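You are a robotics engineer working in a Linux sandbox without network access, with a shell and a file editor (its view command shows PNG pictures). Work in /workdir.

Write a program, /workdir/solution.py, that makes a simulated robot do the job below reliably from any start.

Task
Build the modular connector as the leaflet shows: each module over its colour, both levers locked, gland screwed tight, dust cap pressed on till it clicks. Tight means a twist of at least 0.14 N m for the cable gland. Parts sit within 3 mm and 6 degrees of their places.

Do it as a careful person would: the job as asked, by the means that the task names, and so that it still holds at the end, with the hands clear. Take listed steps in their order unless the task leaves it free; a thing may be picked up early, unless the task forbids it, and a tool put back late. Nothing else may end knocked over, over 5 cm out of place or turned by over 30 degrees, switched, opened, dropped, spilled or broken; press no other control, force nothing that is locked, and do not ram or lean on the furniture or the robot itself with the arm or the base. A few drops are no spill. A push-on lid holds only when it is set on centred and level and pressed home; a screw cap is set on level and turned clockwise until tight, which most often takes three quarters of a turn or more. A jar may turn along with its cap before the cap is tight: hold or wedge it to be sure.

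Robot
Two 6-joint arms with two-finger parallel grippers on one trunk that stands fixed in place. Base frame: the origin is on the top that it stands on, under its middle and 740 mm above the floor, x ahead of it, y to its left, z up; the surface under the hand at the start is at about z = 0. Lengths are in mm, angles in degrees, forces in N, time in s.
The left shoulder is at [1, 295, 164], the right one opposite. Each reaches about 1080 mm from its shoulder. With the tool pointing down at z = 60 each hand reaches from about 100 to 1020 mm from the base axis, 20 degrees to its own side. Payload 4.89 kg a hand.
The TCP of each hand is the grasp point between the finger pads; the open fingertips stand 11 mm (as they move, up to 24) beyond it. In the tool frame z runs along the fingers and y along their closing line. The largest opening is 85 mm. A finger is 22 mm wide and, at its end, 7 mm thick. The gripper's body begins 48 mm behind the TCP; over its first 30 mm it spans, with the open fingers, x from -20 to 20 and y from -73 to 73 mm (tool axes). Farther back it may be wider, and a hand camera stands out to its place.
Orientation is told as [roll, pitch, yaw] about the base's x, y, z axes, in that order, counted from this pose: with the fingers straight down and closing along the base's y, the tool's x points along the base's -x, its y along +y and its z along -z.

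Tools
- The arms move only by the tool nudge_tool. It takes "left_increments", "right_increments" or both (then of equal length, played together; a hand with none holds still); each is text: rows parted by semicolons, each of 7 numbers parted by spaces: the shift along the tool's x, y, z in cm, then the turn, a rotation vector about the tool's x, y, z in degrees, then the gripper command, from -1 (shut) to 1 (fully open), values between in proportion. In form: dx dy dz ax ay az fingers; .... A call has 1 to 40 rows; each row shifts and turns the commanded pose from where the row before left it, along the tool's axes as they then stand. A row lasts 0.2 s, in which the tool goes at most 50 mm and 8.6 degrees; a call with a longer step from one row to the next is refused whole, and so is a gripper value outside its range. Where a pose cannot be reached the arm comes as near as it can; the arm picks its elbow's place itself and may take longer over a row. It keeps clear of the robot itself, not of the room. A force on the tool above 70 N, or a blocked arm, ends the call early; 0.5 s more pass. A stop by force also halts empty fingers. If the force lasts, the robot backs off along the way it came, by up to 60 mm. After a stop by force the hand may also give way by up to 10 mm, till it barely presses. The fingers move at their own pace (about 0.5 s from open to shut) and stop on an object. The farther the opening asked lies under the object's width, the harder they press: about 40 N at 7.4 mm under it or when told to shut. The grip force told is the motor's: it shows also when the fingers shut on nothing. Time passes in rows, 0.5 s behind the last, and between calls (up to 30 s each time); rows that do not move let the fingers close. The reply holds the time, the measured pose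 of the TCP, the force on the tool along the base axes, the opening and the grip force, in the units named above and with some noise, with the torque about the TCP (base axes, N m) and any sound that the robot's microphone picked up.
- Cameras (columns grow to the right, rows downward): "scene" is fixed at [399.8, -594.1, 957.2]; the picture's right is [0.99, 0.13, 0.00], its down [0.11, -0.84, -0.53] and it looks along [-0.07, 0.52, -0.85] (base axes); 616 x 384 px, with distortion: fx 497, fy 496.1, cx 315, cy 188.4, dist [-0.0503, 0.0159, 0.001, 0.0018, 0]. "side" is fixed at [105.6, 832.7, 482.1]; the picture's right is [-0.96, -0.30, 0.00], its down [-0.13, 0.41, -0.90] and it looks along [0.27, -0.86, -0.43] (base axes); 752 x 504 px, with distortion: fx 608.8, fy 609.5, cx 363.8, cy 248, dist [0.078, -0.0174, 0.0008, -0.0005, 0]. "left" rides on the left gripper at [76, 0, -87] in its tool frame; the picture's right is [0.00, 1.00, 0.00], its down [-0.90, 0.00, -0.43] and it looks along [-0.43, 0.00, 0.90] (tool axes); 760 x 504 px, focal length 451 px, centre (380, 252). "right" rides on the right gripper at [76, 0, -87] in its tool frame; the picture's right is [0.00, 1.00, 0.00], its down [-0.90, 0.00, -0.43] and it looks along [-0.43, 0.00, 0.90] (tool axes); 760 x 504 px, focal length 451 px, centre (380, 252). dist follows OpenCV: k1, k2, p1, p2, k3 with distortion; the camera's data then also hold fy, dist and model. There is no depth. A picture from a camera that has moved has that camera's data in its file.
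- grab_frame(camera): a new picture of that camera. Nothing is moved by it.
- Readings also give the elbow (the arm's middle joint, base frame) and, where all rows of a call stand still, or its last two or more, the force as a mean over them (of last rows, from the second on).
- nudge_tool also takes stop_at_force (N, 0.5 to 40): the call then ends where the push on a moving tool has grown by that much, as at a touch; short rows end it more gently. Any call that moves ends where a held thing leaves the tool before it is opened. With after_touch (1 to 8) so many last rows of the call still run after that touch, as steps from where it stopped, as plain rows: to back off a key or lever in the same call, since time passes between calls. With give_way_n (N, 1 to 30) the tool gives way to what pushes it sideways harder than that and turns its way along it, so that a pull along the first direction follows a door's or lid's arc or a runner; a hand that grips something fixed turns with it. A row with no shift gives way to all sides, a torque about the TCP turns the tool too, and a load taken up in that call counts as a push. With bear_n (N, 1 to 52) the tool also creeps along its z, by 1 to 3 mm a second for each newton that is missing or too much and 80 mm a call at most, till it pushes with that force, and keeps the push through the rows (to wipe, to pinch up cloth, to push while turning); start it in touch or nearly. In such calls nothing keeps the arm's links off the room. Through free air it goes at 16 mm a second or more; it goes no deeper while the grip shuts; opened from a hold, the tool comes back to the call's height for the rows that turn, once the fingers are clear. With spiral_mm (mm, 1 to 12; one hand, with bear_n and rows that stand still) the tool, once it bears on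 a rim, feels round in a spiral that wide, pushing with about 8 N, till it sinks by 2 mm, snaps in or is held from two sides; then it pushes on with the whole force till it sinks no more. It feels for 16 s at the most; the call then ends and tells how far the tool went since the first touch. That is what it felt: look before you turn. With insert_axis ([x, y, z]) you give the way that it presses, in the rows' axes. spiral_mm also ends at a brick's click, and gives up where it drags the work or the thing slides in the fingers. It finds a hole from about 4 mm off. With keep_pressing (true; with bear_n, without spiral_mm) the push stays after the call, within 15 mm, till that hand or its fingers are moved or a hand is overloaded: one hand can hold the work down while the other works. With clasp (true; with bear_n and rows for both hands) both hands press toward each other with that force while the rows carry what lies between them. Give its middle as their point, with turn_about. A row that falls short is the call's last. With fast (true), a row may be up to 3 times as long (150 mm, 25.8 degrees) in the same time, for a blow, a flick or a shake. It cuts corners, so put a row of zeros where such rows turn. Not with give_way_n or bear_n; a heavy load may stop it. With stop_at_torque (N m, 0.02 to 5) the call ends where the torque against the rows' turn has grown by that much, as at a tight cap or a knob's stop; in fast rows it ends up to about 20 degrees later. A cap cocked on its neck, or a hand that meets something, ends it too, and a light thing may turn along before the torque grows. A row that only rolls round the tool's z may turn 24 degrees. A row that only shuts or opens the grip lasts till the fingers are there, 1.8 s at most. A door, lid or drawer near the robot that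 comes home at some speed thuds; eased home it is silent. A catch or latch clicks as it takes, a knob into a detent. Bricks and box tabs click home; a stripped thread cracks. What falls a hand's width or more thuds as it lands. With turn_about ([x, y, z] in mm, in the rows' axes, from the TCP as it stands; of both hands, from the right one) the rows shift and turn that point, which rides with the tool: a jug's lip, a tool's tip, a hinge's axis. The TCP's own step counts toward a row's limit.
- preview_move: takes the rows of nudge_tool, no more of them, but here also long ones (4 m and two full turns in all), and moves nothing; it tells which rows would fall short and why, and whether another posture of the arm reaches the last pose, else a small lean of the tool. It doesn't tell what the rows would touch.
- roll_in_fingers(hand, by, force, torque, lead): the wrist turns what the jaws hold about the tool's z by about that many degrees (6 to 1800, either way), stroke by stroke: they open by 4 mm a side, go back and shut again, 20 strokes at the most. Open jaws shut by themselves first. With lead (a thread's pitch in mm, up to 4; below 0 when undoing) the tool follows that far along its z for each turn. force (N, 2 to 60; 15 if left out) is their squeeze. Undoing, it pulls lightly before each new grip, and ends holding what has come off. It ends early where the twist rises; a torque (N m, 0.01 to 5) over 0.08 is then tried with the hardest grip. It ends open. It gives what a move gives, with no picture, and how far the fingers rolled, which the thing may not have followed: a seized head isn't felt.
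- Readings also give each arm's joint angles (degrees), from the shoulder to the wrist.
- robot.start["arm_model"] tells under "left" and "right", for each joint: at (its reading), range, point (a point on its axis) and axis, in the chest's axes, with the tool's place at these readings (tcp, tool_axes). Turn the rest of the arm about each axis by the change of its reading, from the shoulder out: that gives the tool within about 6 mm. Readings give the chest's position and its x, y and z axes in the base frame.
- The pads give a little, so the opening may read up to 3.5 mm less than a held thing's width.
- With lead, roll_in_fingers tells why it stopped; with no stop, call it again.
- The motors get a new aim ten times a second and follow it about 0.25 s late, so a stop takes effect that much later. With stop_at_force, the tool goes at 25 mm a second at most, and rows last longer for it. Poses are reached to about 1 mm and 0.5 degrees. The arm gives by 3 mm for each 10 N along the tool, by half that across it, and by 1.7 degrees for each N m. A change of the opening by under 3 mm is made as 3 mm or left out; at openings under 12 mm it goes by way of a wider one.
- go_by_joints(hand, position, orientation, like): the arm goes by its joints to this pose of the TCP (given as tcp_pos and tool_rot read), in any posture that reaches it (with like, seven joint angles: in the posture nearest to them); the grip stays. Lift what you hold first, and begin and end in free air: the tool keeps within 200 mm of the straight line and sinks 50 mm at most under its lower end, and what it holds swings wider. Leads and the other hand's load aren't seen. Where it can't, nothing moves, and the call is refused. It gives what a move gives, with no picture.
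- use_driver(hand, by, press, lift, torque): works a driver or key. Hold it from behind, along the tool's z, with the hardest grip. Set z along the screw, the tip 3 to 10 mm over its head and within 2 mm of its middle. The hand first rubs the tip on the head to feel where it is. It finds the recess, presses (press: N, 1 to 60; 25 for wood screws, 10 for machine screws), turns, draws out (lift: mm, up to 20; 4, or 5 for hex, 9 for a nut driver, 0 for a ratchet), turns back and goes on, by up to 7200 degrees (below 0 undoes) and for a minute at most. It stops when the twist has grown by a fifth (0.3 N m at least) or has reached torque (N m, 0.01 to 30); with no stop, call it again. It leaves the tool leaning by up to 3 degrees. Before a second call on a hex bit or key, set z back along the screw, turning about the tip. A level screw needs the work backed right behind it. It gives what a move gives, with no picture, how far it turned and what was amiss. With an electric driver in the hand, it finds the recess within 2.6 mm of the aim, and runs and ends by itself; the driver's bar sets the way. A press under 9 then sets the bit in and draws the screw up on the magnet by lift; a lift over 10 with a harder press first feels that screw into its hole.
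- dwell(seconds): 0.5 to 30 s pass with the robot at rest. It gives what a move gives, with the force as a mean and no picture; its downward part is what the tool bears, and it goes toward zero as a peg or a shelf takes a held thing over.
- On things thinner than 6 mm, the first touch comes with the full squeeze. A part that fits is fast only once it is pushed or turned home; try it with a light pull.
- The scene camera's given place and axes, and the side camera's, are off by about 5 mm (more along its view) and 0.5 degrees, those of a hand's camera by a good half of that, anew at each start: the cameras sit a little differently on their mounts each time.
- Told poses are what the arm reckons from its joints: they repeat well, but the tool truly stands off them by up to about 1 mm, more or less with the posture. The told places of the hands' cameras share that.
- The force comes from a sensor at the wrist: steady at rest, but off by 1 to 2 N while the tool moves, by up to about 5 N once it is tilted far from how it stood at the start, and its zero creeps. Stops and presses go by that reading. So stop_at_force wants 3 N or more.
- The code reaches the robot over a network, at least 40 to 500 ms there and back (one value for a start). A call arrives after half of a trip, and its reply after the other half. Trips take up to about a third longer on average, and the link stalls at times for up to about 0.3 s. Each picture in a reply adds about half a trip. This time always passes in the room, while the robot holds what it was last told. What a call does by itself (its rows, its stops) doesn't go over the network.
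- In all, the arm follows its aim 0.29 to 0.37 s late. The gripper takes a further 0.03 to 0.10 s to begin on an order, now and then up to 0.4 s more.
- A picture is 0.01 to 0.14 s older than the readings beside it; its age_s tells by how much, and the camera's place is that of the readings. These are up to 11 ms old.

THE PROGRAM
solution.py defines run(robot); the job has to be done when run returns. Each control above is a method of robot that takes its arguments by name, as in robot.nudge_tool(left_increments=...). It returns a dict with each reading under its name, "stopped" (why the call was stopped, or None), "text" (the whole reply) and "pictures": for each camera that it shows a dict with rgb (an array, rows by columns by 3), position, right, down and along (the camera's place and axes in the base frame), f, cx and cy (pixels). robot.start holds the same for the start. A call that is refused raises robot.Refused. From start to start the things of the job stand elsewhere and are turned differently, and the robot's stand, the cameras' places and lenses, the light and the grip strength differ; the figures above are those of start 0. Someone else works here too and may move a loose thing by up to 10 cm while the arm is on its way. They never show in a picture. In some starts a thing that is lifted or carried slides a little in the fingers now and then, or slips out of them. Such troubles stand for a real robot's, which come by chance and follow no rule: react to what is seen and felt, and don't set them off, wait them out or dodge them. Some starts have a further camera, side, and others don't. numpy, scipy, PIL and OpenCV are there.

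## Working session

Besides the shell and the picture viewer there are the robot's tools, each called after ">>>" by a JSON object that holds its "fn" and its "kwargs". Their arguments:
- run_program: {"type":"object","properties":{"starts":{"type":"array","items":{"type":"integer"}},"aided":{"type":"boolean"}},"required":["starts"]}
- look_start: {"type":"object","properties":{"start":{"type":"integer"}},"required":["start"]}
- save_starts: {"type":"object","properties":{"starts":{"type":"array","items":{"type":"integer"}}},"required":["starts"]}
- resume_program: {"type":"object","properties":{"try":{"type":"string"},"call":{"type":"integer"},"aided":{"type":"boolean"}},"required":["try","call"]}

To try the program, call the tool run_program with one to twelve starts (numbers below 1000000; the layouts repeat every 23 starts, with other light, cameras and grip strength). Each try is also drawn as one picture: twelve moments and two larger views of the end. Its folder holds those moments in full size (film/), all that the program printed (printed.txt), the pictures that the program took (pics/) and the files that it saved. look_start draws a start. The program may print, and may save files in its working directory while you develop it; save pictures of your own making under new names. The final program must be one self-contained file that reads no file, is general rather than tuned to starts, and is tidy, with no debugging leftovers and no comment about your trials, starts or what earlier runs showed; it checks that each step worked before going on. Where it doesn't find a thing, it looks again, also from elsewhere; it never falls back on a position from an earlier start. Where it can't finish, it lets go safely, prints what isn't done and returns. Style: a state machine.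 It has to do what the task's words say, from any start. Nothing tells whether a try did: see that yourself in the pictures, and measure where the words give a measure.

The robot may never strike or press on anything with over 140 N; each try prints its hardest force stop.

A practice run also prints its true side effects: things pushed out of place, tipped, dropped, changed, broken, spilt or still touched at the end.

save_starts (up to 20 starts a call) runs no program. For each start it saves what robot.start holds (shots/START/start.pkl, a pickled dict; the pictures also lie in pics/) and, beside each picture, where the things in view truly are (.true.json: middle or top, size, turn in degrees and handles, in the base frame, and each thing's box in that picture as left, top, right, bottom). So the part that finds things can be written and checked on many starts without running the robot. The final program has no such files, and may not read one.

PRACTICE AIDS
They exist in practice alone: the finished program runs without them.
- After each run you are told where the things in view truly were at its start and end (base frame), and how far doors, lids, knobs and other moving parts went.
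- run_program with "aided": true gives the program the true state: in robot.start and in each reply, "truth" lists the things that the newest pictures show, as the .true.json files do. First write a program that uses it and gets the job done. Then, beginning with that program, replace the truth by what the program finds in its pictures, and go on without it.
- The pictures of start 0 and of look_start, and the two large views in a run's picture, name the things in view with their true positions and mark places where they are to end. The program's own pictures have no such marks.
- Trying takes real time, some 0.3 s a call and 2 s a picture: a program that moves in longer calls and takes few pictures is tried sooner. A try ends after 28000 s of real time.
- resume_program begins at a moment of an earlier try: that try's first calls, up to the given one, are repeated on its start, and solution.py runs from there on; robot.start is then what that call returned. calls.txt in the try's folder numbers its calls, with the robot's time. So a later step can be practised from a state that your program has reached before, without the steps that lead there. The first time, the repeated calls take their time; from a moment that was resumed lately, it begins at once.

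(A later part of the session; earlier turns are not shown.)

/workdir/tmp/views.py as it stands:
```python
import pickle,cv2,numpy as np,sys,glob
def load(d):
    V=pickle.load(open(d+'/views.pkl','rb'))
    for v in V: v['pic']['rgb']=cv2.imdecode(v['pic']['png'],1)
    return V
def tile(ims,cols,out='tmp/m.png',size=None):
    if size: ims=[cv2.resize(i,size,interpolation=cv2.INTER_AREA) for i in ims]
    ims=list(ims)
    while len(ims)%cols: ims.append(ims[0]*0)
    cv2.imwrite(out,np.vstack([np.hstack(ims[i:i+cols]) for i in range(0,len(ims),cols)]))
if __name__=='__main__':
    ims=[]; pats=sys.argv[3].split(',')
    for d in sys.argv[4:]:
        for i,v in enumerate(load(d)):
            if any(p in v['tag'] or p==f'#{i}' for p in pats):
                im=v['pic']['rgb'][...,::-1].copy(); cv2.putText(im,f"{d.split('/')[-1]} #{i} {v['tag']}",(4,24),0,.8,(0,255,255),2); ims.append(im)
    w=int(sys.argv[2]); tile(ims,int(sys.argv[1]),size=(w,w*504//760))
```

```bash
cd /workdir && cat src/e_job.py
```

```text
# ---------------------------------------------------------------- the job

BENCH = (130, 560, -500, 500)
SURVEY_PLACES = ((420, -250), (290, -250), (290, 0), (420, 0), (420, 250), (290, 250))
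HEADING = -47
CONVINCING = 0.55
ATTEMPTS = 8


class State(Enum):
    START = auto()
    STUDY_BASE = auto()
    FIND_PARTS = auto()
    NEXT = auto()
    LOCATE = auto()
    FETCH = auto()
    GRASP = auto()
    AIM = auto()
    INSERT = auto()
    RELEASE = auto()
    VERIFY = auto()
    LOCK_LEVER = auto()
    TIGHTEN = auto()
    PRESS_CAP = auto()
    INSPECT = auto()
    RECOVER = auto()
    GIVE_UP = auto()
    DONE = auto()


class Job:
    """Each state is the method of its name and returns the next state. A Setback leads to RECOVER."""

    def __init__(self, robot):
        self.robot = robot
        readings = dict(robot.start)
        self.left, self.right = Hand(robot, readings, "left"), Hand(robot, readings, "right")
        self.hand = self.right
        self.base = self.holder = self.gasket_rest = None
        self.heading = HEADING
        self.parts, self.seated, self.locked = [], [], []
        self.part = self.view = self.hold = self.hold_as_seen = None
        self.overview = []
        self.attempts = 0
        self.trouble = ""

    def run(self):
        state = State.START
        while state is not State.DONE:
            try:
                state = getattr(self, state.name.lower())()
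            except (Setback, self.robot.Refused) as setback:
                self.trouble = str(setback)
                state = State.DONE if state is State.GIVE_UP else State.GIVE_UP if state is State.RECOVER else State.RECOVER

    # ------------------------------------------------------------ what is known of the bench

    def has(self, shape):
        return any(part.shape is shape for part in self.seated)

    def assembly_solids(self):
        return np.concatenate([RIM.solids] + [part.seat @ part.shape.solids for part in self.seated])

    def assembly(self):
        """The base with what is on it, known by the edges of the part that takes the next one."""
        carriers = [part for part in self.seated if part.shape in (FRAME, HOOD)]
        return Shape(moved(carriers[-1].shape.edges, carriers[-1].seat) if carriers else RIM.edges, self.assembly_solids())

    def obstacles(self, apart_from):
        boxes = [self.base @ box(200, 64, 0, 34)[None], self.base @ self.assembly_solids()]
        boxes += [part.pose @ part.shape.solids for part in self.parts
                  if part not in self.seated and part is not apart_from and part.pose is not None]
        if self.holder is not None and apart_from.shape not in (PIN, BUSH):
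            boxes.append(self.holder @ box(104, 32, 0, 23)[None])
        if self.gasket_rest is not None and apart_from.shape is not GASKET:
            boxes.append(self.gasket_rest @ box(162, 52, -8, 6)[None])
        return np.concatenate(boxes)

    def clear(self, part, place, opening):
        """Whether the open gripper at that place keeps off the table and the other things."""
        lattice = np.array(list(product(np.linspace(-1, 1, 5), repeat=3)))
        points = np.vstack([carry(piece, lattice) for piece in place @ gripper_boxes(opening + 2)])
        return points[:, 2].min() > 0 and not any((abs(carry(into, points)) < 1).all(1).any()
                                                  for into in inv(self.obstacles(part)))

    @property
    def height(self):
        """At this height the tool carries any part over everything on the bench."""
        return max([75] + [carry(solid, CUBE)[:, 2].max() for solid in self.assembly_solids()]) + 75

    def facing(self, place):
        """Of the two ways round in which a part may be taken, the one nearer to the base's."""
        return with_yaw(place, self.heading + wrap(yaw_of(place) - self.heading, 180))

    # ------------------------------------------------------------ looking

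    def use(self, hand):
        other = self.left if hand is self.right else self.right
        if not other.parked:
            other.stand_by(self.height)
            if hand.parked:
                hand.stand_by(self.height)
            other.park()
        self.hand = hand

    def survey(self, shift=(0, 0)):
        self.overview = []
        for x, y in SURVEY_PLACES[::-self.hand.side]:
            place = tool(x + shift[0], y + shift[1], 270, 0, -20)
            if self.hand.route(place, 235):
                self.hand.travel(place, 235)
                self.overview.append(self.hand.look())

    def spot(self, views, shape, area, foot=0.0):
        merit, place = find(views, shape, area, foot)[0]
        return self.facing(place) if merit > CONVINCING else None

    def seek(self, look_for):
        """Surveys the bench, from changing places, till look_for finds something in the views."""
        for shift in ((0, 0), (-40, 70), (40, -70)):
            self.survey(shift)
            place = look_for(self.overview, BENCH)
            if place is not None:
                return place
        raise Setback("it is nowhere to be seen")

    def spot_base(self, views, area):
        landmarks = [part for part in self.seated if part.shape.period and part.shape is not GASKET]
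        shape, seat = (landmarks[-1].shape, landmarks[-1].seat) if landmarks else (BASE, pose())
        place = self.spot(views, shape, area, seat[2, 3])
        return None if place is None else place @ inv(seat)

    def spot_holder(self, views, area):
        """The holder, with its x toward the bush."""
        holder = self.spot(views, HOLDER, area)
        if holder is None:
            return None
        return max((holder, holder @ pose(rz=180)), key=lambda way: recognise(views, BUSH, way @ pose(20, 0, 6))[0])

    def spot_part(self, part, views, area):
        if part.shape in (PIN, BUSH):
            self.holder = self.spot_holder(views, area) if self.holder is None else self.holder
            return None if self.holder is None else self.holder @ pose(20 if part.shape is BUSH else -20, 0, 6)
        place = self.spot(views, part.shape, area, part.foot)
        if place is not None and part.shape is GASKET:
            self.gasket_rest = place
        return place if place is None or part.shape.period else with_yaw(place, 0)

    def sight_part(self, part, view):
        """The exact place of a waiting part, if it is where it was last seen."""
        shape = part.shape
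        if shape in (PIN, BUSH):
            on_holder = inv(pose(20 if shape is BUSH else -20, 0, 6))
            shape = Shape(grouped([moved(HOLDER.edges[HOLDER.edges[:, GROUP] == 1], on_holder)],
                                  [moved(BUSH.edges, on_holder @ pose(20, 0, 6))]),
                          on_holder @ np.concatenate([HOLDER.solids, pose(20, 0, 6) @ BUSH.solids]))
        sighting = sight([view], shape, part.pose, reaches=(9, 6, 4, 2.5, 2))
        return sighting.pose if sighting.found > CONVINCING and sighting.seen > 0.5 else None

    def sight_base(self, view):
        """Renews the base's place; false if the view does not show it where it was."""
        sighting = sight([view], self.assembly(), self.base, (10, 10, 0, 0, 0, 1))
        if sighting.found < CONVINCING or sighting.doubt > 0.4:
            return False
        self.base = sighting.pose
        return True

    def learn_camera(self, hand):
        """Views of the assembly from all sides tell how the camera really sits on the hand."""
        views, turn = [], 180 * (hand is self.right)
        for x, y, z, yaw in ((0, 0, 135, turn), (0, 60, 160, turn), (0, 0, 200, 90), (0, 0, 135, 90),
                             (0, 0, 135, turn - 180), (0, 0, 135, -90)):
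            place = self.base @ tool(x, y, z, yaw)
            if hand.route(place, self.height):
                hand.travel(place, self.height)
                views.append(hand.look())
        sighting = calibrate(hand, views, self.assembly(), self.base)
        if len(views) < 3 or sighting.found < 0.7:
            hand.mount, hand.calibrated = CAMERA, False
            raise Setback("the views of the base do not agree")
        self.base = sighting.pose

    def read_label(self):
        """The modules' colours along the side of the base that faces the camera, if the label is there."""
        self.hand.travel(self.base @ tool(0, -10, 110, 90, 20), self.height)
        view = self.hand.look()
        patches = [view.colours(carry(self.base, spots((x - 3, x, x + 3), [-25.2], 26))) for x in SLOTS]
        if not all(len(patch) for patch in patches):
            return None
        colours = np.array([np.median(patch, axis=0) for patch in patches]).clip(0)
        colours *= sum(MODULES["white"].colour) / colours.sum(1).max()
        agreement = np.array([likeness(colours, shape.colour) for shape in MODULES.values()]).T
        slots, choice = linear_sum_assignment(agreement, maximize=True)
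        return [list(MODULES)[number] for number in choice] if np.median(agreement[slots, choice]) > 0.4 else None

    # ------------------------------------------------------------ states: getting ready

    def start(self):
        for hand in (self.left, self.right):
            hand.go(at_height(hand.pose, 400), tool(400, hand.side * 230, 400))
        self.left.park()
        return State.STUDY_BASE

    def study_base(self):
        self.base = self.seek(self.spot_base)
        self.learn_camera(self.right)
        for _ in range(2):
            colours = self.read_label()
            if colours:
                self.parts = parts_in_order(colours)
                return State.FIND_PARTS
            self.base, self.heading = self.base @ pose(rz=180), self.heading + 180
        raise Setback("the colours on the base cannot be read")

    def find_parts(self):
        for part in self.parts:
            part.pose = self.spot_part(part, self.overview, BENCH)
        return State.NEXT

    def next(self):
        self.attempts = 0
        if self.has(HOOD) and len(self.locked) < 2:
            return State.LOCK_LEVER
        if len(self.seated) == len(self.parts):
            return State.INSPECT
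        self.part = self.parts[len(self.seated)]
        return State.LOCATE

    # ------------------------------------------------------------ states: fitting one part

    def locate(self):
        part, hand = self.part, getattr(self, self.part.arm)
        self.use(hand)
        if not hand.calibrated:
            self.learn_camera(hand)
        if part.pose is None:
            part.pose = self.seek(lambda views, area: self.spot_part(part, views, area))
        for turn in part.turns:
            place = part.pose @ part.grasp(turn)
            if self.clear(part, place, part.opening) and hand.route(at_height(place, self.height), self.height, place):
                self.hold = inv(part.grasp(turn))
                return State.GRASP
        return State.FETCH

    def take(self, width, opening):
        """Looks at the part from high and from near, and grips it as self.hold says. False if it has been moved."""
        part, hand = self.part, self.hand
        hand.opening = opening
        hand.travel(at_height(part.pose @ inv(self.hold), 150), self.height)
        for height in (150, None):
            if height is None:
                hand.go(pose(z=40) @ part.pose @ inv(self.hold), step=30)
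            view = hand.look()
            place = self.sight_part(part, view)
            if place is None:
                part.pose = self.spot_part(part, [view], around(part.pose, 140))
                return False
            part.pose = place
        place = part.pose @ inv(self.hold)
        hand.settle(pose(z=32) @ place, [[0, 0, 32]], within=0.5)
        if hand.lower(hand.pose[2, 3] - place[2, 3], force=8, step=6)["stopped"]:
            raise Setback("the fingers met something beside it")
        hand.grip(part.squeeze)
        if not part.squeeze and not -3.5 < hand.width - width < 5:
            raise Setback("the fingers missed it")
        self.hold = self.as_gripped(inv(hand.pose) @ part.pose)
        return True

    def as_gripped(self, hold):
        """The jaws bring a part to their middle and turn it square to them."""
        turn = wrap(yaw_of(DOWN @ hold), 90) if self.part.shape.period else 0
        hold = hold @ pose(rz=-turn)
        return pose(y=-carry(hold, [0, 0, self.part.tips + 5])[1]) @ hold

    def fetch(self):
        """Brings a part that cannot be gripped as its seat needs to a free place, by any grip that will do."""
        part = self.part
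        widths = {turn: part.width for turn in part.turns}
        if part.shape in MODULES.values():
            widths.update({90: 16.3, -90: 16.3})
        for hand, lean, turn in product((self.hand, self.left if self.hand is self.right else self.right), (0, 20, 35, -20), widths):
            self.use(hand)
            grasp, opening = part.grasp(turn, lean, widths[turn]), widths[turn] + part.opening - part.width
            place = part.pose @ grasp
            if self.clear(part, place, opening) and hand.route(at_height(place, self.height), self.height, place):
                self.hold = inv(grasp)
                if self.take(widths[turn], opening):
                    hand.lift(self.height - hand.pose[2, 3])
                    self.put_down()
                return State.LOCATE
        raise Setback("no hand can get at it")

    def put_down(self):
        part, hand = self.part, self.hand
        room = norm(carry(part.shape.solids[0], CUBE)[:, :2], axis=1).max() + 35 if len(part.shape.solids) else 110
        lattice = np.array(list(product(np.linspace(-1, 1, 9), np.linspace(-1, 1, 5), [0])))
        taken = np.vstack([carry(solid, lattice) for solid in self.obstacles(part)])[:, :2]
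        places = [place for place in product(range(200, 441, 20), range(-240, 241, 20)) if norm(taken - place, axis=1).min() > room]
        for x, y in sorted(places, key=lambda place: norm(hand.pose[:2, 3] - place))[:20]:
            spot = pose(x, y, rz=yaw_of(self.base) if part.shape.period else 0)
            place = spot @ inv(self.hold)
            if hand.route(pose(z=15) @ place, self.height, place):
                hand.travel(pose(z=15) @ place, self.height)
                hand.lower(20)
                hand.grip(hand.width + 14)
                hand.lift(50)
                part.pose, part.foot, self.hold_as_seen = spot, 0.0, None
                return
        raise Setback("there is no free place for it")

    def sight_held(self, view):
        part = self.part
        guess = view.tool @ (self.hold if self.hold_as_seen is None else self.hold_as_seen)
        slack = (5, 1, 5, 1, 5, 1) if part.shape.period else (5, 1, 0.5, 0, 0, 0)
        return sight([view], part.shape, guess, slack, (5, 3, 2))

    def grasp(self):
        part, hand = self.part, self.hand
        if not self.take(part.width, part.opening):
            return State.LOCATE
        self.hold_as_seen = None
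        self.hold_as_seen = inv(hand.pose) @ self.sight_held(hand.look()).pose
        hand.go(at_height(hand.pose, self.height), step=25)
        return State.AIM

    def seat_of_tool(self):
        """Where the tool is when the part that it holds sits in its place."""
        seat = self.base @ self.part.seat
        if self.part.shape in (GLAND, CAP):
            wanted = 120 - (self.hand.wrist_yaw(tool(*seat[:3, 3]))[1])
            seat = with_yaw(seat, wanted - yaw_of(self.hold @ DOWN) * 0 - yaw_of(inv(self.hold)))
        return seat @ inv(self.hold)

    def aim(self):
        part, hand = self.part, self.hand
        if part.shape in (FRAME, GASKET, HOOD):
            vantage = at_height(self.base @ pose(y=85) @ inv(self.base) @ self.seat_of_tool(), self.height)
        else:
            vantage = pose(z=60) @ self.seat_of_tool() @ pose(x=-30)
        hand.travel(vantage, self.height)
        view = hand.look()
        if hand.width < (part.squeeze or part.width) - 4:
            raise Setback("it slipped out of the fingers")
        self.sight_held(view)
        held = hand.pose @ self.hold @ (part.shape.solids if len(part.shape.solids) else box(141, 50, 0, 6)[None])
        if not self.sight_base(view.without(held)):
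            raise Setback("the base is not where it was")
        return State.INSERT

    def insert(self):
        part, hand = self.part, self.hand
        place = self.seat_of_tool()
        above = pose(z=part.hover) @ place
        hand.go(at_height(above, max(hand.pose[2, 3], above[2, 3])), above, step=25)
        corners = carry(self.hold, spots((-60, 60) if part.shape in (FRAME, GASKET, HOOD) else [0], (-15, 15) if part.shape.period else [0], -part.hover))
        hand.settle(above, corners)
        reply = hand.lower(part.hover + (-3.5 if part.shape is GASKET else 4))
        left = hand.pose[2, 3] - place[2, 3]
        if left > (5 if part.shape is GASKET else 2):
            hand.go(at_height(hand.pose, above[2, 3]), step=15)
            self.attempts += 1
            if self.attempts > 3:
                raise Setback("it does not go in")
            return State.AIM
        return State.TIGHTEN if part.shape is GLAND else State.RELEASE

    def release(self):
        part, hand = self.part, self.hand
        hand.grip(part.opening)
        hand.lift(45, step=15)
        return State.PRESS_CAP if part.shape is CAP else State.VERIFY

    def verify(self):
        part, hand = self.part, self.hand
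        hand.opening = 85
        hand.go(at_height(hand.pose, max(140, part.seat[2, 3] + 105)) @ pose(x=-15))
        view = hand.look()
        self.seated.append(part)
        self.sight_base(view)
        sight([view], Shape(moved(part.shape.edges, part.seat), self.assembly_solids()), self.base)
        return State.NEXT

    # ------------------------------------------------------------ states: levers, gland and cap

    def lock_lever(self):
        end = -1 if -1 not in self.locked else 1
        on_left = (carry(self.base, [end, 0, 0]) - self.base[:3, 3])[1] > 0
        turner, holder = (self.left, self.right) if on_left else (self.right, self.left)
        for hand in sorted((turner, holder), key=lambda hand: hand.parked):
            hand.stand_by(self.height)
        outward = 0 if end < 0 else 180

        def on_roller(angle):
            return self.base @ tool(*roller(end, angle), outward, 15) @ pose(z=6 - fingertip(ROLLER + 3))

        turner.opening = 80
        turner.travel(on_roller(LEVER_OPEN) @ pose(z=-150), self.height)
        if not self.sight_base(turner.look()):
            raise Setback("the base is not where it was")

        holder.opening = 0
        on_hood = self.base @ tool(end * 36, 0, 100, outward + 180, 12) @ pose(z=-fingertip(0))
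        holder.travel(on_hood @ pose(z=-12), self.height)
        holder.go(on_hood @ pose(z=6), step=3, stop_at_force=5)
        holder.send(holder.rows([holder.pose] * 6, 45, 8), bear_n=40, keep_pressing=True)

        turner.go(on_roller(LEVER_OPEN) @ pose(z=-50), step=30)
        if turner.go(on_roller(LEVER_OPEN), step=6, stop_at_force=10)["stopped"]:
            raise Setback("the fingers met something beside the lever")
        turner.grip(0)
        last = LEVER_OPEN
        for angle in (10, 20, 26, 32, 38, 44, 48, 52, 54):
            reply = turner.go(*map(on_roller, np.linspace(last, angle, 5)[1:]), start=on_roller(last), stop_at_force=30)
            last = angle
            if reply["stopped"] or angle > 46 and norm(turner.read("ft_force")) > 20:
                break
        turner.grip(80)
        turner.go(turner.pose @ pose(z=-110), step=25)
        holder.go(holder.pose @ pose(z=-60), step=15)
        holder.opening = 85
        holder.stand_by(self.height)
        turner.look()
        self.locked.append(end)
        return State.NEXT

    def tighten(self):
        hand = self.hand
        first = hand.pose
        rest, turn = [0, 0, 0, 0, 0, 0, -1], [0, 0, 0, 0, 0, 10, -1]
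        for _ in range(10):
            reply = hand.send([rest] * 3 + [turn] * 24 + [rest] * 2, bear_n=20, stop_at_torque=0.25)
            if reply["stopped"] or abs(hand.read("wrist_torque")[2]) > 0.25:
                hand.send([rest] * 4, bear_n=20)
                break
            hand.grip(48)
            hand.go(at_height(first, hand.pose[2, 3] + 0.5), turn=23)
            hand.grip(0)
        self.part.seat = pose(z=89)
        return State.RELEASE

    def press_cap(self):
        hand = self.hand
        hand.grip(0)
        top = self.base[2, 3] + 143 + fingertip(0)
        hand.go(at_height(hand.pose, top + 8), step=15)
        hand.lower(14)
        for force in (20, 30, 40, 50):
            reply = hand.send(hand.rows([hand.pose] * 6, 45, 8), bear_n=force)
            if "snap" in str(reply.get("heard")):
                break
        hand.lift(30, step=15)
        self.part.seat = pose(z=127)
        return State.VERIFY

    # ------------------------------------------------------------ states: the end

    def inspect(self):
        self.hand.stand_by(self.height)
        print("The connector is built.")
        return State.DONE

    def recover(self):
        self.attempts += 1
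        self.hand.look()
        return State.GIVE_UP

    def give_up(self):
        print("Not done:", self.part and self.part.name, self.trouble)
        return State.DONE


def run(robot):
    Job(robot).run()
```

```bash
cd /workdir && cat dev/hook.py tmp/lg.py tmp/sv.py tmp/off.py tmp/t7.py
```

```text
# ======== development log
import pickle as _pk, traceback as _tb
np.set_printoptions(precision=2,suppress=True,linewidth=200)
_D=dict(n=0,pic=0,truth={},clock=0,job=None)
def _log(*a): print(*a,file=open('log.txt','a'))
def _p6(P): return np.r_[P[:3,3],Rotation.from_matrix(P[:3,:3]).as_euler('xyz',degrees=True)]
class _R:
    def __init__(s,r): s._r=r; s.start=r.start; s.Refused=r.Refused
    def __getattr__(s,k):
        f=getattr(s._r,k)
        def g(**a):
            r=f(**a); _D['n']+=1; _D['clock']=r.get('clock',_D['clock'])
            for t in r.get('truth') or []: _D['truth'][t['name']]=t
            if k=='grab_frame': _D['last']=r.get('truth')
            if k not in('grab_frame','preview_move'):
                h='left' if 'left_increments' in a or a.get('hand')=='left' else 'right'; o={x:y for x,y in a.items() if 'incr' not in x}
                ex={x:y for x,y in r.items() if not(x.startswith(('left_','right_','chest')) or 'joints allow' in x or 'stopped in' in x or x in('text','clock','truth','pictures','stopped'))}
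                _log('     .',_D['n'],r['clock'],h[0],*(str(r[h+'_'+x]).replace(' ','') for x in('tcp_pos','tool_rot','ft_force')),'T',r[h+'_wrist_torque'][2],'w',r[h+'_gripper_width'],r[h+'_grip_force'],o or '',('STOP '+r['stopped'][:40]) if r['stopped'] else '',('EXTRA '+str(ex)[:300]) if ex else '')
            return r
        return g
_NM={'gasket':'profile gasket','hood':'connector hood',**{c+' module':n+' module' for n,c in zip('power pin air signal control earth'.split(),MODULES)}}
_vi=View.__init__
def _view(s,picture,hand):
    _vi(s,picture,hand); _D['pic']+=1; s.n=_D['pic']; J=_D['job']
    p=dict(picture); p['png']=cv2.imencode('.jpg',p.pop('rgb')[...,::-1],[cv2.IMWRITE_JPEG_QUALITY,97,cv2.IMWRITE_JPEG_SAMPLING_FACTOR,0x111111])[1]
    _pk.dump(dict(n=s.n,call=_D['n'],tag=_D.get('state'),hand=hand.name,pic=p,tool=hand.pose,width=hand.width,truth=_D.get('last'),mount=hand.mount,base=J.base,hold=J.hold,part=J.part and J.part.name,ppose=J.part and J.part.pose,seated=len(J.seated)),open('v.pkl','ab'))
    t=[t for t in _D.get('last') or [] if J.part and t['name']==_NM.get(J.part.name,J.part.name)]
    _log('   pic',s.n,'call',_D['n'],*(('truth',t[0]['centre'],t[0]['yaw'],'tilt',t[0]['tilt'],'in tool',carry(inv(hand.pose),t[0]['centre']).round(1)) if t else ()))
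View.__init__=_view
_sight=sight
def sight(views,shape,guess,*a,**k):
    s=_sight(views,shape,guess,*a,**k); f=_tb.extract_stack(limit=2)[0].name
    if f!='recognise': _log('   ',f,'#%d'%views[0].n,'d',_p6(inv(guess)@s.pose),'at',_p6(s.pose)[[0,1,2,5]],'seen/found/doubt',np.array([s.seen,s.found,s.doubt]))
    return s
_find=find
def find(*a,**k):
    r=_find(*a,**k); _log('    find',[(round(float(m),2),_p6(p)[[0,1,5]].round().tolist()) for m,p in r[:2]]); return r
_cal=calibrate
def calibrate(hand,views,*a):
    s=_cal(hand,views,*a); _log('    calibrate',len(views),_p6(inv(CAMERA)@hand.mount),np.array([s.seen,s.found])); return s
def _wrap(name):
    f=getattr(Job,name)
    def g(s):
        _D['state']=name+':'+(s.part.name if s.part else ''); _log('STATE',_D['state'],'call',_D['n'],'t',_D['clock'])
        try: return f(s)
        except Exception as e: _log('SETBACK',_D['state'],repr(e)[:300]); raise
    setattr(Job,name,g)
for _s in State:
    if _s is not State.DONE: _wrap(_s.name.lower())
def run(robot):
    _D['job']=J=Job(_R(robot)); J.run(); _log('END',_D['clock'],_D['n'],_D['pic'])
# usage: lg.py run from_pattern to_pattern [a|v]   compact log view
import sys,re,glob
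d=glob.glob(f'/workdir/runs/*{sys.argv[1]}*')[-1]; L=open(d+'/log.txt').read().splitlines()
mode=sys.argv[4] if len(sys.argv)>4 else ''
a=next(i for i,l in enumerate(L) if re.search(sys.argv[2],l)); b=next((i for i,l in enumerate(L) if i>a and re.search(sys.argv[3],l)),len(L))
for i in range(a,b):
    l=L[i]; mv=l.startswith('     .')
    if mv and mode!='a' and not(('STOP' in l or 'EXTRA' in l or '{' in l or '{' in L[min(i+1,len(L)-1)]) and mode!='v'): continue
    if mode!='a' and (l.startswith('STATE') and not re.search('locate|recover|fetch|lever|tighten|press|inspect',l) or l.startswith('   pic') and ('truth' not in l or mode!='t')): continue
    l=l.replace('seen/found/doubt','').replace("'stop_at_force'",'f').replace('stopped in row','row'); l=re.sub(r'\((right|left) hand\).*?(EXTRA|$)',r'\2',l)
    l=re.sub(r'(?<=[\[ ])-?0\. ',' 0 ',l); l=re.sub(r'\.0\b','',l); print(re.sub(r' +',' ',l).replace('[ ','[').replace(' ]',']')[:220])
# usage: sv.py cols width run:n,n-m,tag ...
exec(open('/workdir/tmp/off.py').read())
ims=[]
for a in sys.argv[3:]:
    d,sel=a.split(':',1); R=recs(d)
    for s in sel.split(','):
        if s[0].isdigit(): ns=range(int(s.split('-')[0]),int(s.split('-')[-1])+1)
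        else: ns=[n for n,r in R.items() if s in r['tag']]
        ims+=[label(cv2.imdecode(R[n]['pic']['png'],1),f"{d} #{n} {R[n]['tag']}") for n in ns if n in R]
w=int(sys.argv[2]); tile(ims,int(sys.argv[1]),size=(w,w*504//760))
import sys,glob,time; sys.path.insert(0,'/workdir/tmp')
from views import load,tile
for f in sorted(glob.glob('/workdir/src/[abc]_*.py')): exec(open(f).read())
np.set_printoptions(precision=2,suppress=True,linewidth=190)
DIRS=sorted(glob.glob('/workdir/runs/023_start*'))
class H: pass
def views(d):
    hands={n:H() for n in('left','right')}; out=[]
    for h in hands.values(): h.mount=CAMERA.copy(); h.calibrated=False
    for v in load(d):
        h=hands[v['hand']]; h.pose=v['tool']; h.width=v['width']; w=View(v['pic'],h); w.tag=v['tag']; w.truth={t['name']:t for t in v['truth']}; out.append(w)
    return out,hands
SH={'base housing':BASE,'module frame':FRAME,'profile gasket':GASKET,'connector hood':HOOD,'cable gland':GLAND,'dust cap':CAP,'guide bush':BUSH,
    **{n+' module':MODULES[c] for n,c in zip('power pin air signal control earth'.split(),MODULES)}}
def tp(t): return pose(*t['centre'][:2],t['foot_top_z'][0],rz=t['yaw'])
def xyr(P): return np.array([P[0,3],P[1,3],yaw_of(P)])
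def p6(P): return np.r_[P[:3,3],rotvec(P)]
def draw(v,shape,P,im=None,k=1,crop=None):
    im=cv2.resize(v.image[...,::-1].clip(0,255).astype(np.uint8),None,fx=k,fy=k,interpolation=cv2.INTER_CUBIC) if im is None else im
    pl=inv(v.camera)@P; e=moved(shape.edges,pl); ok=(-(e[:,POINT]*e[:,OUTWARD]).sum(1)*e[:,SIDE]>=0)&v.shows(e[:,POINT],pl@shape.solids)
    for p in v.pixels(e[ok,POINT]): cv2.circle(im,tuple(np.round(((p+.5)*k-.5)*16).astype(int)),16,(255,0,255),-1,cv2.LINE_AA,4)
    if crop:
        c=((v.pixels(e[:,POINT]).mean(0)+.5)*k); im=cv2.getRectSubPix(im,crop,tuple(map(float,np.round(c)+.5)))
    return im
import pickle
def recs(d):
    d=glob.glob(f'/workdir/runs/*{d}*')[-1] if not d.startswith('/') else d
    f=open(d+'/v.pkl','rb'); out={}
    while True:
        try: r=pickle.load(f)
        except EOFError: return out
        out[r['n']]=r
def mkview(r):
    h=H(); h.mount=r['mount']; h.pose=r['tool']; h.width=r['width']; h.calibrated=True; h.name=r['hand']
    v=View({**r['pic'],'rgb':cv2.imdecode(r['pic']['png'],1)[...,::-1]},h); v.r=r; v.truth={t['name']:t for t in r['truth'] or []}; return v
def label(im,t): cv2.putText(im,t,(4,20),0,.65,(0,255,255),2); return im
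exec(open('/workdir/tmp/off.py').read())
R=recs('025_start24')
for n in(67,68):
  v=mkview(R[n]); P=v.tool@R[68]['hold']; out=[]
  for sx in(1,1.01,1.02,1.03,1.05):
    for sy in(.68,.69,.7,.71,.72):
        sh=Shape(moved(GASKET.edges,np.diag([sx,sy,1,1])),NOTHING); s=sight([v],sh,P,(2,1,2,1,2,1),(6,4,2)); out.append((round(s.found,2),sx,sy,p6(inv(P)@s.pose)))
  print(v.r['width'],*sorted(out,key=lambda a:-a[0])[:4],sep='\n')
# assembly with contacts
parts=parts_in_order(list(MODULES))
for d in('025_start24','025_start29'):
  R=recs(d)
  for n,r in R.items():
    if r['seated']>=3 and r['tag'][:3] in('aim','ver'):
        v=mkview(r); k=r['seated']+(r['tag'][0]=='v'); se=parts[:k]
        sol=np.concatenate([RIM.solids]+[p.seat@p.shape.solids for p in se])
        ms=[moved(p.shape.edges[p.shape.edges[:,GROUP]==1],p.seat) for p in se if p.shape in MODULES.values()]
        F=moved(FRAME.edges,se[0].seat); sh=Shape(grouped(*[[F[F[:,GROUP]==g]] for g in range(3)],*[[m] for m in ms]),sol)
        if r['tag'][0]=='a' and parts[k].shape is not GASKET: v=v.without(v.tool@r['hold']@parts[k].shape.solids)
        s=sight([v],sh,r['base'],(10,10,0,0,0,1)); print(n,r['tag'][:10],xyr(s.pose),xyr(s.pose@parts[k].seat),np.array([s.seen,s.found,s.doubt]))
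```

View /workdir/start0/pics/000_scene.png

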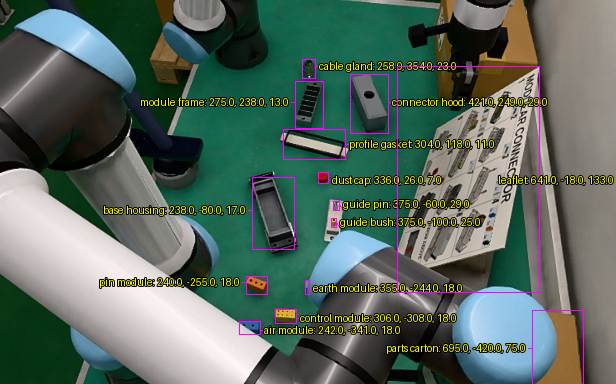

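```bash
cd /workdir && python3 tmp/lg.py 025_start24 'locate:black' 'locate:blue' a | cut -c1-200; python3 tmp/sv.py 3 600 025_start24:gasket; ls runs/025_start24
```

```text
STATE locate:black module call 125 t 144.9
 . 127 148.5 r [350,-230.5,259.7] [0.2,0,20] [0.3,0.2,-0.1] T -0.03 w 84.8 0.1
 . 128 151.5 l [349.8,229.9,260.7] [-0.1,0.3,-19.8] [-0.1,0.7,0.1] T 0 w 85.2 0
 . 129 154.4 r [227.8,-105.2,620.1] [-0.2,0,39.9] [-1.2,-0.2,0.1] T -0.01 w 84.8 0.1
 . 132 157.4 l [254.1,-71.6,133.8] [0.2,0.1,-75.7] [-0.4,1.1,0.6] T 0.01 w 85.2 0
 pic 29 call 133 truth [408, -172, 18] -62 tilt 0 in tool [-135.5 123.9 116.]
 . 136 159.2 l [313.7,-56.9,160.2] [0.1,0,-75.7] [-1.1,0.7,0.2] T -0.01 w 85.2 0.1
 pic 30 call 137 truth [408, -172, 18] -62 tilt 0 in tool [-134.8 62.7 142.3]
 . 140 162.9 l [255.4,-72.3,199.7] [0,-0.1,14.2] [0.5,0.8,-0.2] T -0.02 w 85.2 0
 pic 31 call 141 truth [408, -172, 18] -62 tilt 0 in tool [-123.2 -134.1 181.9]
 . 144 164.8 l [255,-71.7,135] [0,-0.1,14.1] [0.1,1.1,-0.4] T 0.01 w 85.2 0.2
 pic 32 call 145 truth [408, -172, 18] -62 tilt 0 in tool [-123.8 -134.6 117.2]
 . 148 168.5 l [255.1,-71.7,135] [0.2,0.1,104.2] [-1,0.1,0.7] T 0 w 85.2 0
 pic 33 call 149 truth [408, -172, 18] -62 tilt 0 in tool [134.5 -124. 116.8]
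 . 152 176.5 l [254.6,-71.5,135.2] [0,-0.1,-165.7] [-0.5,0.4,0] T 0.01 w 85.2 0
 pic 34 call 153 truth [408, -172, 18] -62 tilt 0 in tool [124. 135.3 117.]
 calibrate 6 [1.06 2.55 6.76 0.07 0.11 -0.25] [0.84 0.85]
STATE grasp:black module call 154 t 176.5
 . 156 180.7 l [410.8,-175.2,149.6] [0,0.2,-61.3] [-0.6,0.4,1.1] T -0.01 w 52.4 0.2
 pic 35 call 157 truth [408, -172, 18] -62 tilt 0 in tool [3.7 -0.9 131.6]
 sight_part #35 d [-0.75 -0.9 0 0 0 0.12] at [407.42 -171.98 0 -61.47] [1. 1. 0.11]
 . 158 182.2 l [409.2,-175.6,86] [0,-0.3,-61.3] [-0.5,1.2,0.3] T 0 w 52.4 0.1
 pic 36 call 159 truth [408, -172, 18] -62 tilt 0 in tool [4.1 0.7 68.]
 sight_part #36 d [0.16 0.21 0 0 0 0.02] at [407.68 -172.03 0 -61.45] [1. 0.84 0.08]
 . 160 183.5 l [409.5,-176,78.3] [0.1,0,-61.8] [0.1,1.2,0.3] T 0.02 w 52.4 0
 . 161 185.6 l [409.6,-175.9,46.7] [0.1,0,-61.8] [-0.4,1.5,0.9] T 0 w 52.4 0.1 {f: 8}
 . 162 187.6 l [409.7,-175.9,46.8] [0.1,0,-61.8] [-0.1,1.8,0.9] T 0 w 38 34.8
 pic 37 call 163 truth [408, -172, 18] -62 tilt 0 in tool [4.2 0.3 28.8]
 sight_held #37 d [2.2 0.02 -3.38 -0.16 0.3 0.27] at [408.72 -173.96 -3.38 -61.53] [1. 0.96 0.58]
 . 164 189.5 l [409.5,-175.6,152.7] [0.1,-0.1,-61.8] [-0.5,1.1,-0.7] T -0.02 w 38 34.8
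STATE aim:black module call 164 t 189.5
 . 166 191.8 l [252.4,-63.4,138.1] [0.1,0,-75.2] [-0.2,1,-0.1] T 0.01 w 38 34.2
 pic 38 call 167 truth [251, -59, 109] -75 tilt 0 in tool [4.6 -0.3 29.1]
 sight_held #38 d [0.2 -0.05 -0.14 -0.11 -0.14 0] at [251.91 -61.49 87.78 -74.93] [1. 0.9 0.63]
 sight_base #38 d [-0.03 0.09 0 0 0 0] at [254.4 -72.16 0 -75.44] [0.45 0.73 0.08]
STATE insert:black module call 167 t 191.8
 . 168 193.3 l [244.3,-34.1,124.5] [0.1,0,-75.7] [-0.6,1,0.1] T -0.01 w 38 34.7
 . 169 194.4 l [244.9,-35,124.8] [0.1,0,-75.3] [-0.4,0.6,0] T -0.01 w 38 34.6
 . 170 195.6 l [244.1,-34.5,124.8] [0.1,0,-75.4] [-0.6,0.6,0.4] T -0.01 w 38 35.2
 . 171 196.9 l [244.2,-34.3,125.2] [0,0.3,-75.4] [-0.7,0.3,-0.5] T -0.01 w 38 34.3
 . 172 198 l [244.6,-34,125.2] [-0.2,0.1,-75.6] [-0.4,0.7,0.3] T -0.01 w 38 34.4
 . 173 199.2 l [244.8,-33.7,124.7] [-0.2,0.1,-75.3] [-1.2,1.1,-0.4] T -0.01 w 38 35
 . 174 200.3 l [244.8,-34.1,124.6] [-0.2,0.1,-75.4] [-0.4,0.8,-0.3] T -0.01 w 38 34.7
 . 175 204.8 l [244.8,-34.4,76.8] [0.2,-0.1,-75.4] [0.4,0.5,1.3] T 0.01 w 38 35.5 {f: 5} STOP row 18 
STATE release:black module call 175 t 204.8
 . 176 206.1 l [244.8,-34.4,76.8] [0.2,-0.1,-75.4] [0.1,0.5,0.5] T 0.01 w 52 0
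 . 177 207.5 l [244.7,-34.1,121.7] [0.2,-0.1,-75.4] [-0.7,1.4,-0.4] T -0.03 w 52 0
STATE verify:black module call 177 t 207.5
 . 178 208.5 l [248.6,-48.9,140.3] [0.2,-0.1,-75.4] [-0.8,1.7,-0.4] T -0.02 w 84.8 0.1
 pic 39 call 179 truth [244, -30, 47] -75 tilt 0 in tool [19.6 0 93.3]
 sight_base #39 d [0.03 0.01 0 0 0 0.04] at [254.41 -72.18 0 -75.4] [0.73 0.87 0.06]
 verify #39 d [0.3 0.4 0 0 0 0.44] at [254.87 -72.38 0 -74.97] [1. 0.84 0.3]
STATE next:black module call 179 t 208.5
STATE locate:orange module call 179 t 208.5
STATE grasp:orange module call 180 t 208.5
 . 182 210.8 l [163.2,-138.7,149.7] [0.1,0,-106.6] [-0.6,0.9,-0.4] T 0 w 52 0.1
 pic 40 call 183 truth [164, -135, 18] -107 tilt 0 in tool [3.8 -0.5 131.7]
 sight_part #40 d [0.18 -0.14 0 0 0 0.17] at [164.11 -134.52 0 -106.52] [1. 1. 0.11]
 . 184 212.3 l [162.7,-137.5,86.6] [-0.1,0.1,-106.5] [0.1,1.1,0.1] T 0.01 w 52 0.2
 pic 41 call 185 truth [164, -135, 18] -107 tilt 0 in tool [2.6 0.7 68.6]
 sight_part #41 d [0.1 -0.07 0 0 0 -0.06] at [164.02 -134.6 0 -106.59] [1. 0.93 0.08]
 . 186 213.6 l [163.1,-138.9,78.1] [0,0.1,-106.7] [0,0.7,0.7] T -0.01 w 52 0
 . 187 215.6 l [162.8,-138.5,46.7] [0,0.1,-106.7] [-0.5,0.8,0.6] T -0.01 w 52 0.1 {f: 8}
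 . 188 217.7 l [162.8,-138.5,46.7] [0,0.1,-106.7] [-0.7,1.1,0.8] T -0.01 w 38 35
 pic 42 call 189 truth [164, -135, 18] -107 tilt 0 in tool [3.6 0.1 28.7]
 sight_held #42 d [2.84 0.03 -3.12 -0.14 -0.74 0.07] at [163.18 -137.32 -3.12 -106.63] [1. 1. 0.57]
 . 190 219.6 l [162.9,-138.2,152.6] [0,0.1,-106.7] [0.2,0.9,-0.7] T -0.03 w 38 34.1
STATE aim:orange module call 190 t 219.6
 . 192 221.6 l [256.6,-80.1,136.9] [-0.1,0.3,-75.5] [-0.1,0.8,-0.2] T -0.01 w 38 33.9
 pic 43 call 193 truth [256, -76, 108] -76 tilt 0 in tool [4. 0.5 28.9]
 sight_held #43 d [0.08 -0.03 -0.34 -0.03 -0.03 0.02] at [256.18 -78.83 86.75 -75.4] [1. 1. 0.58]
 sight_base #43 d [0.05 -0.09 0 0 0 0.01] at [254.34 -72.25 0 -75.39] [0.39 0.72 0.08]
STATE insert:orange module call 193 t 221.6
 . 194 223.1 l [248.7,-50.9,124.5] [-0.1,0,-75.6] [0.2,1.4,0.1] T -0.01 w 38 34.4
 . 195 224.3 l [248.6,-51.2,124] [-0.1,-0.1,-75.3] [0,0.4,0.3] T -0.01 w 38 34.7
 . 196 225.4 l [248.7,-51.4,124.8] [0.2,0.1,-75.1] [-0.5,-0.1,0.5] T -0.01 w 38 34.5
 . 197 226.6 l [249.5,-50.5,124.8] [0.2,-0.1,-75.5] [-0.5,0.4,-0.4] T -0.01 w 38 34.6
 . 198 227.8 l [249.2,-51.5,124.9] [0.2,0.4,-75.2] [-0.9,1.1,-0.4] T -0.02 w 38 35
 . 199 229 l [249.2,-51.2,124.6] [-0.3,0.3,-75.3] [-0.8,0.6,0.4] T -0.02 w 38 34.3
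 . 200 233.3 l [248.7,-50.8,76.6] [-0.2,0.2,-75.3] [0.2,0.3,0.8] T -0.01 w 38 34.6 {f: 5} STOP row 18 
STATE release:orange module call 200 t 233.3
 . 201 234.7 l [248.7,-50.8,76.6] [-0.2,0.2,-75.3] [-0.1,0.1,0.1] T 0.01 w 52 0
 . 202 236.1 l [248.8,-50.8,121.9] [-0.2,0.2,-75.3] [-0.3,0.6,-0.7] T -0.02 w 52 0.1
STATE verify:orange module call 202 t 236.1
 . 203 237.7 l [252.1,-64.9,139.8] [-0.2,0.2,-75.3] [-0.3,0.9,-0.1] T -0.03 w 84.8 0
 pic 44 call 204 truth [248, -47, 47] -75 tilt 0 in tool [18. 0.9 92.9]
 sight_base #44 d [-0.02 0.02 0 0 0 -0.01] at [254.35 -72.23 0 -75.4] [0.6 0.96 0.06]
 verify #44 d [-0.08 0.09 0 0 0 0.39] at [254.41 -72.12 0 -75.01] [1. 0.77 0.19]
STATE next:orange module call 204 t 237.7
calls.txt
film
film.png
log.txt
pics
printed.txt
solution.py
v.pkl
```

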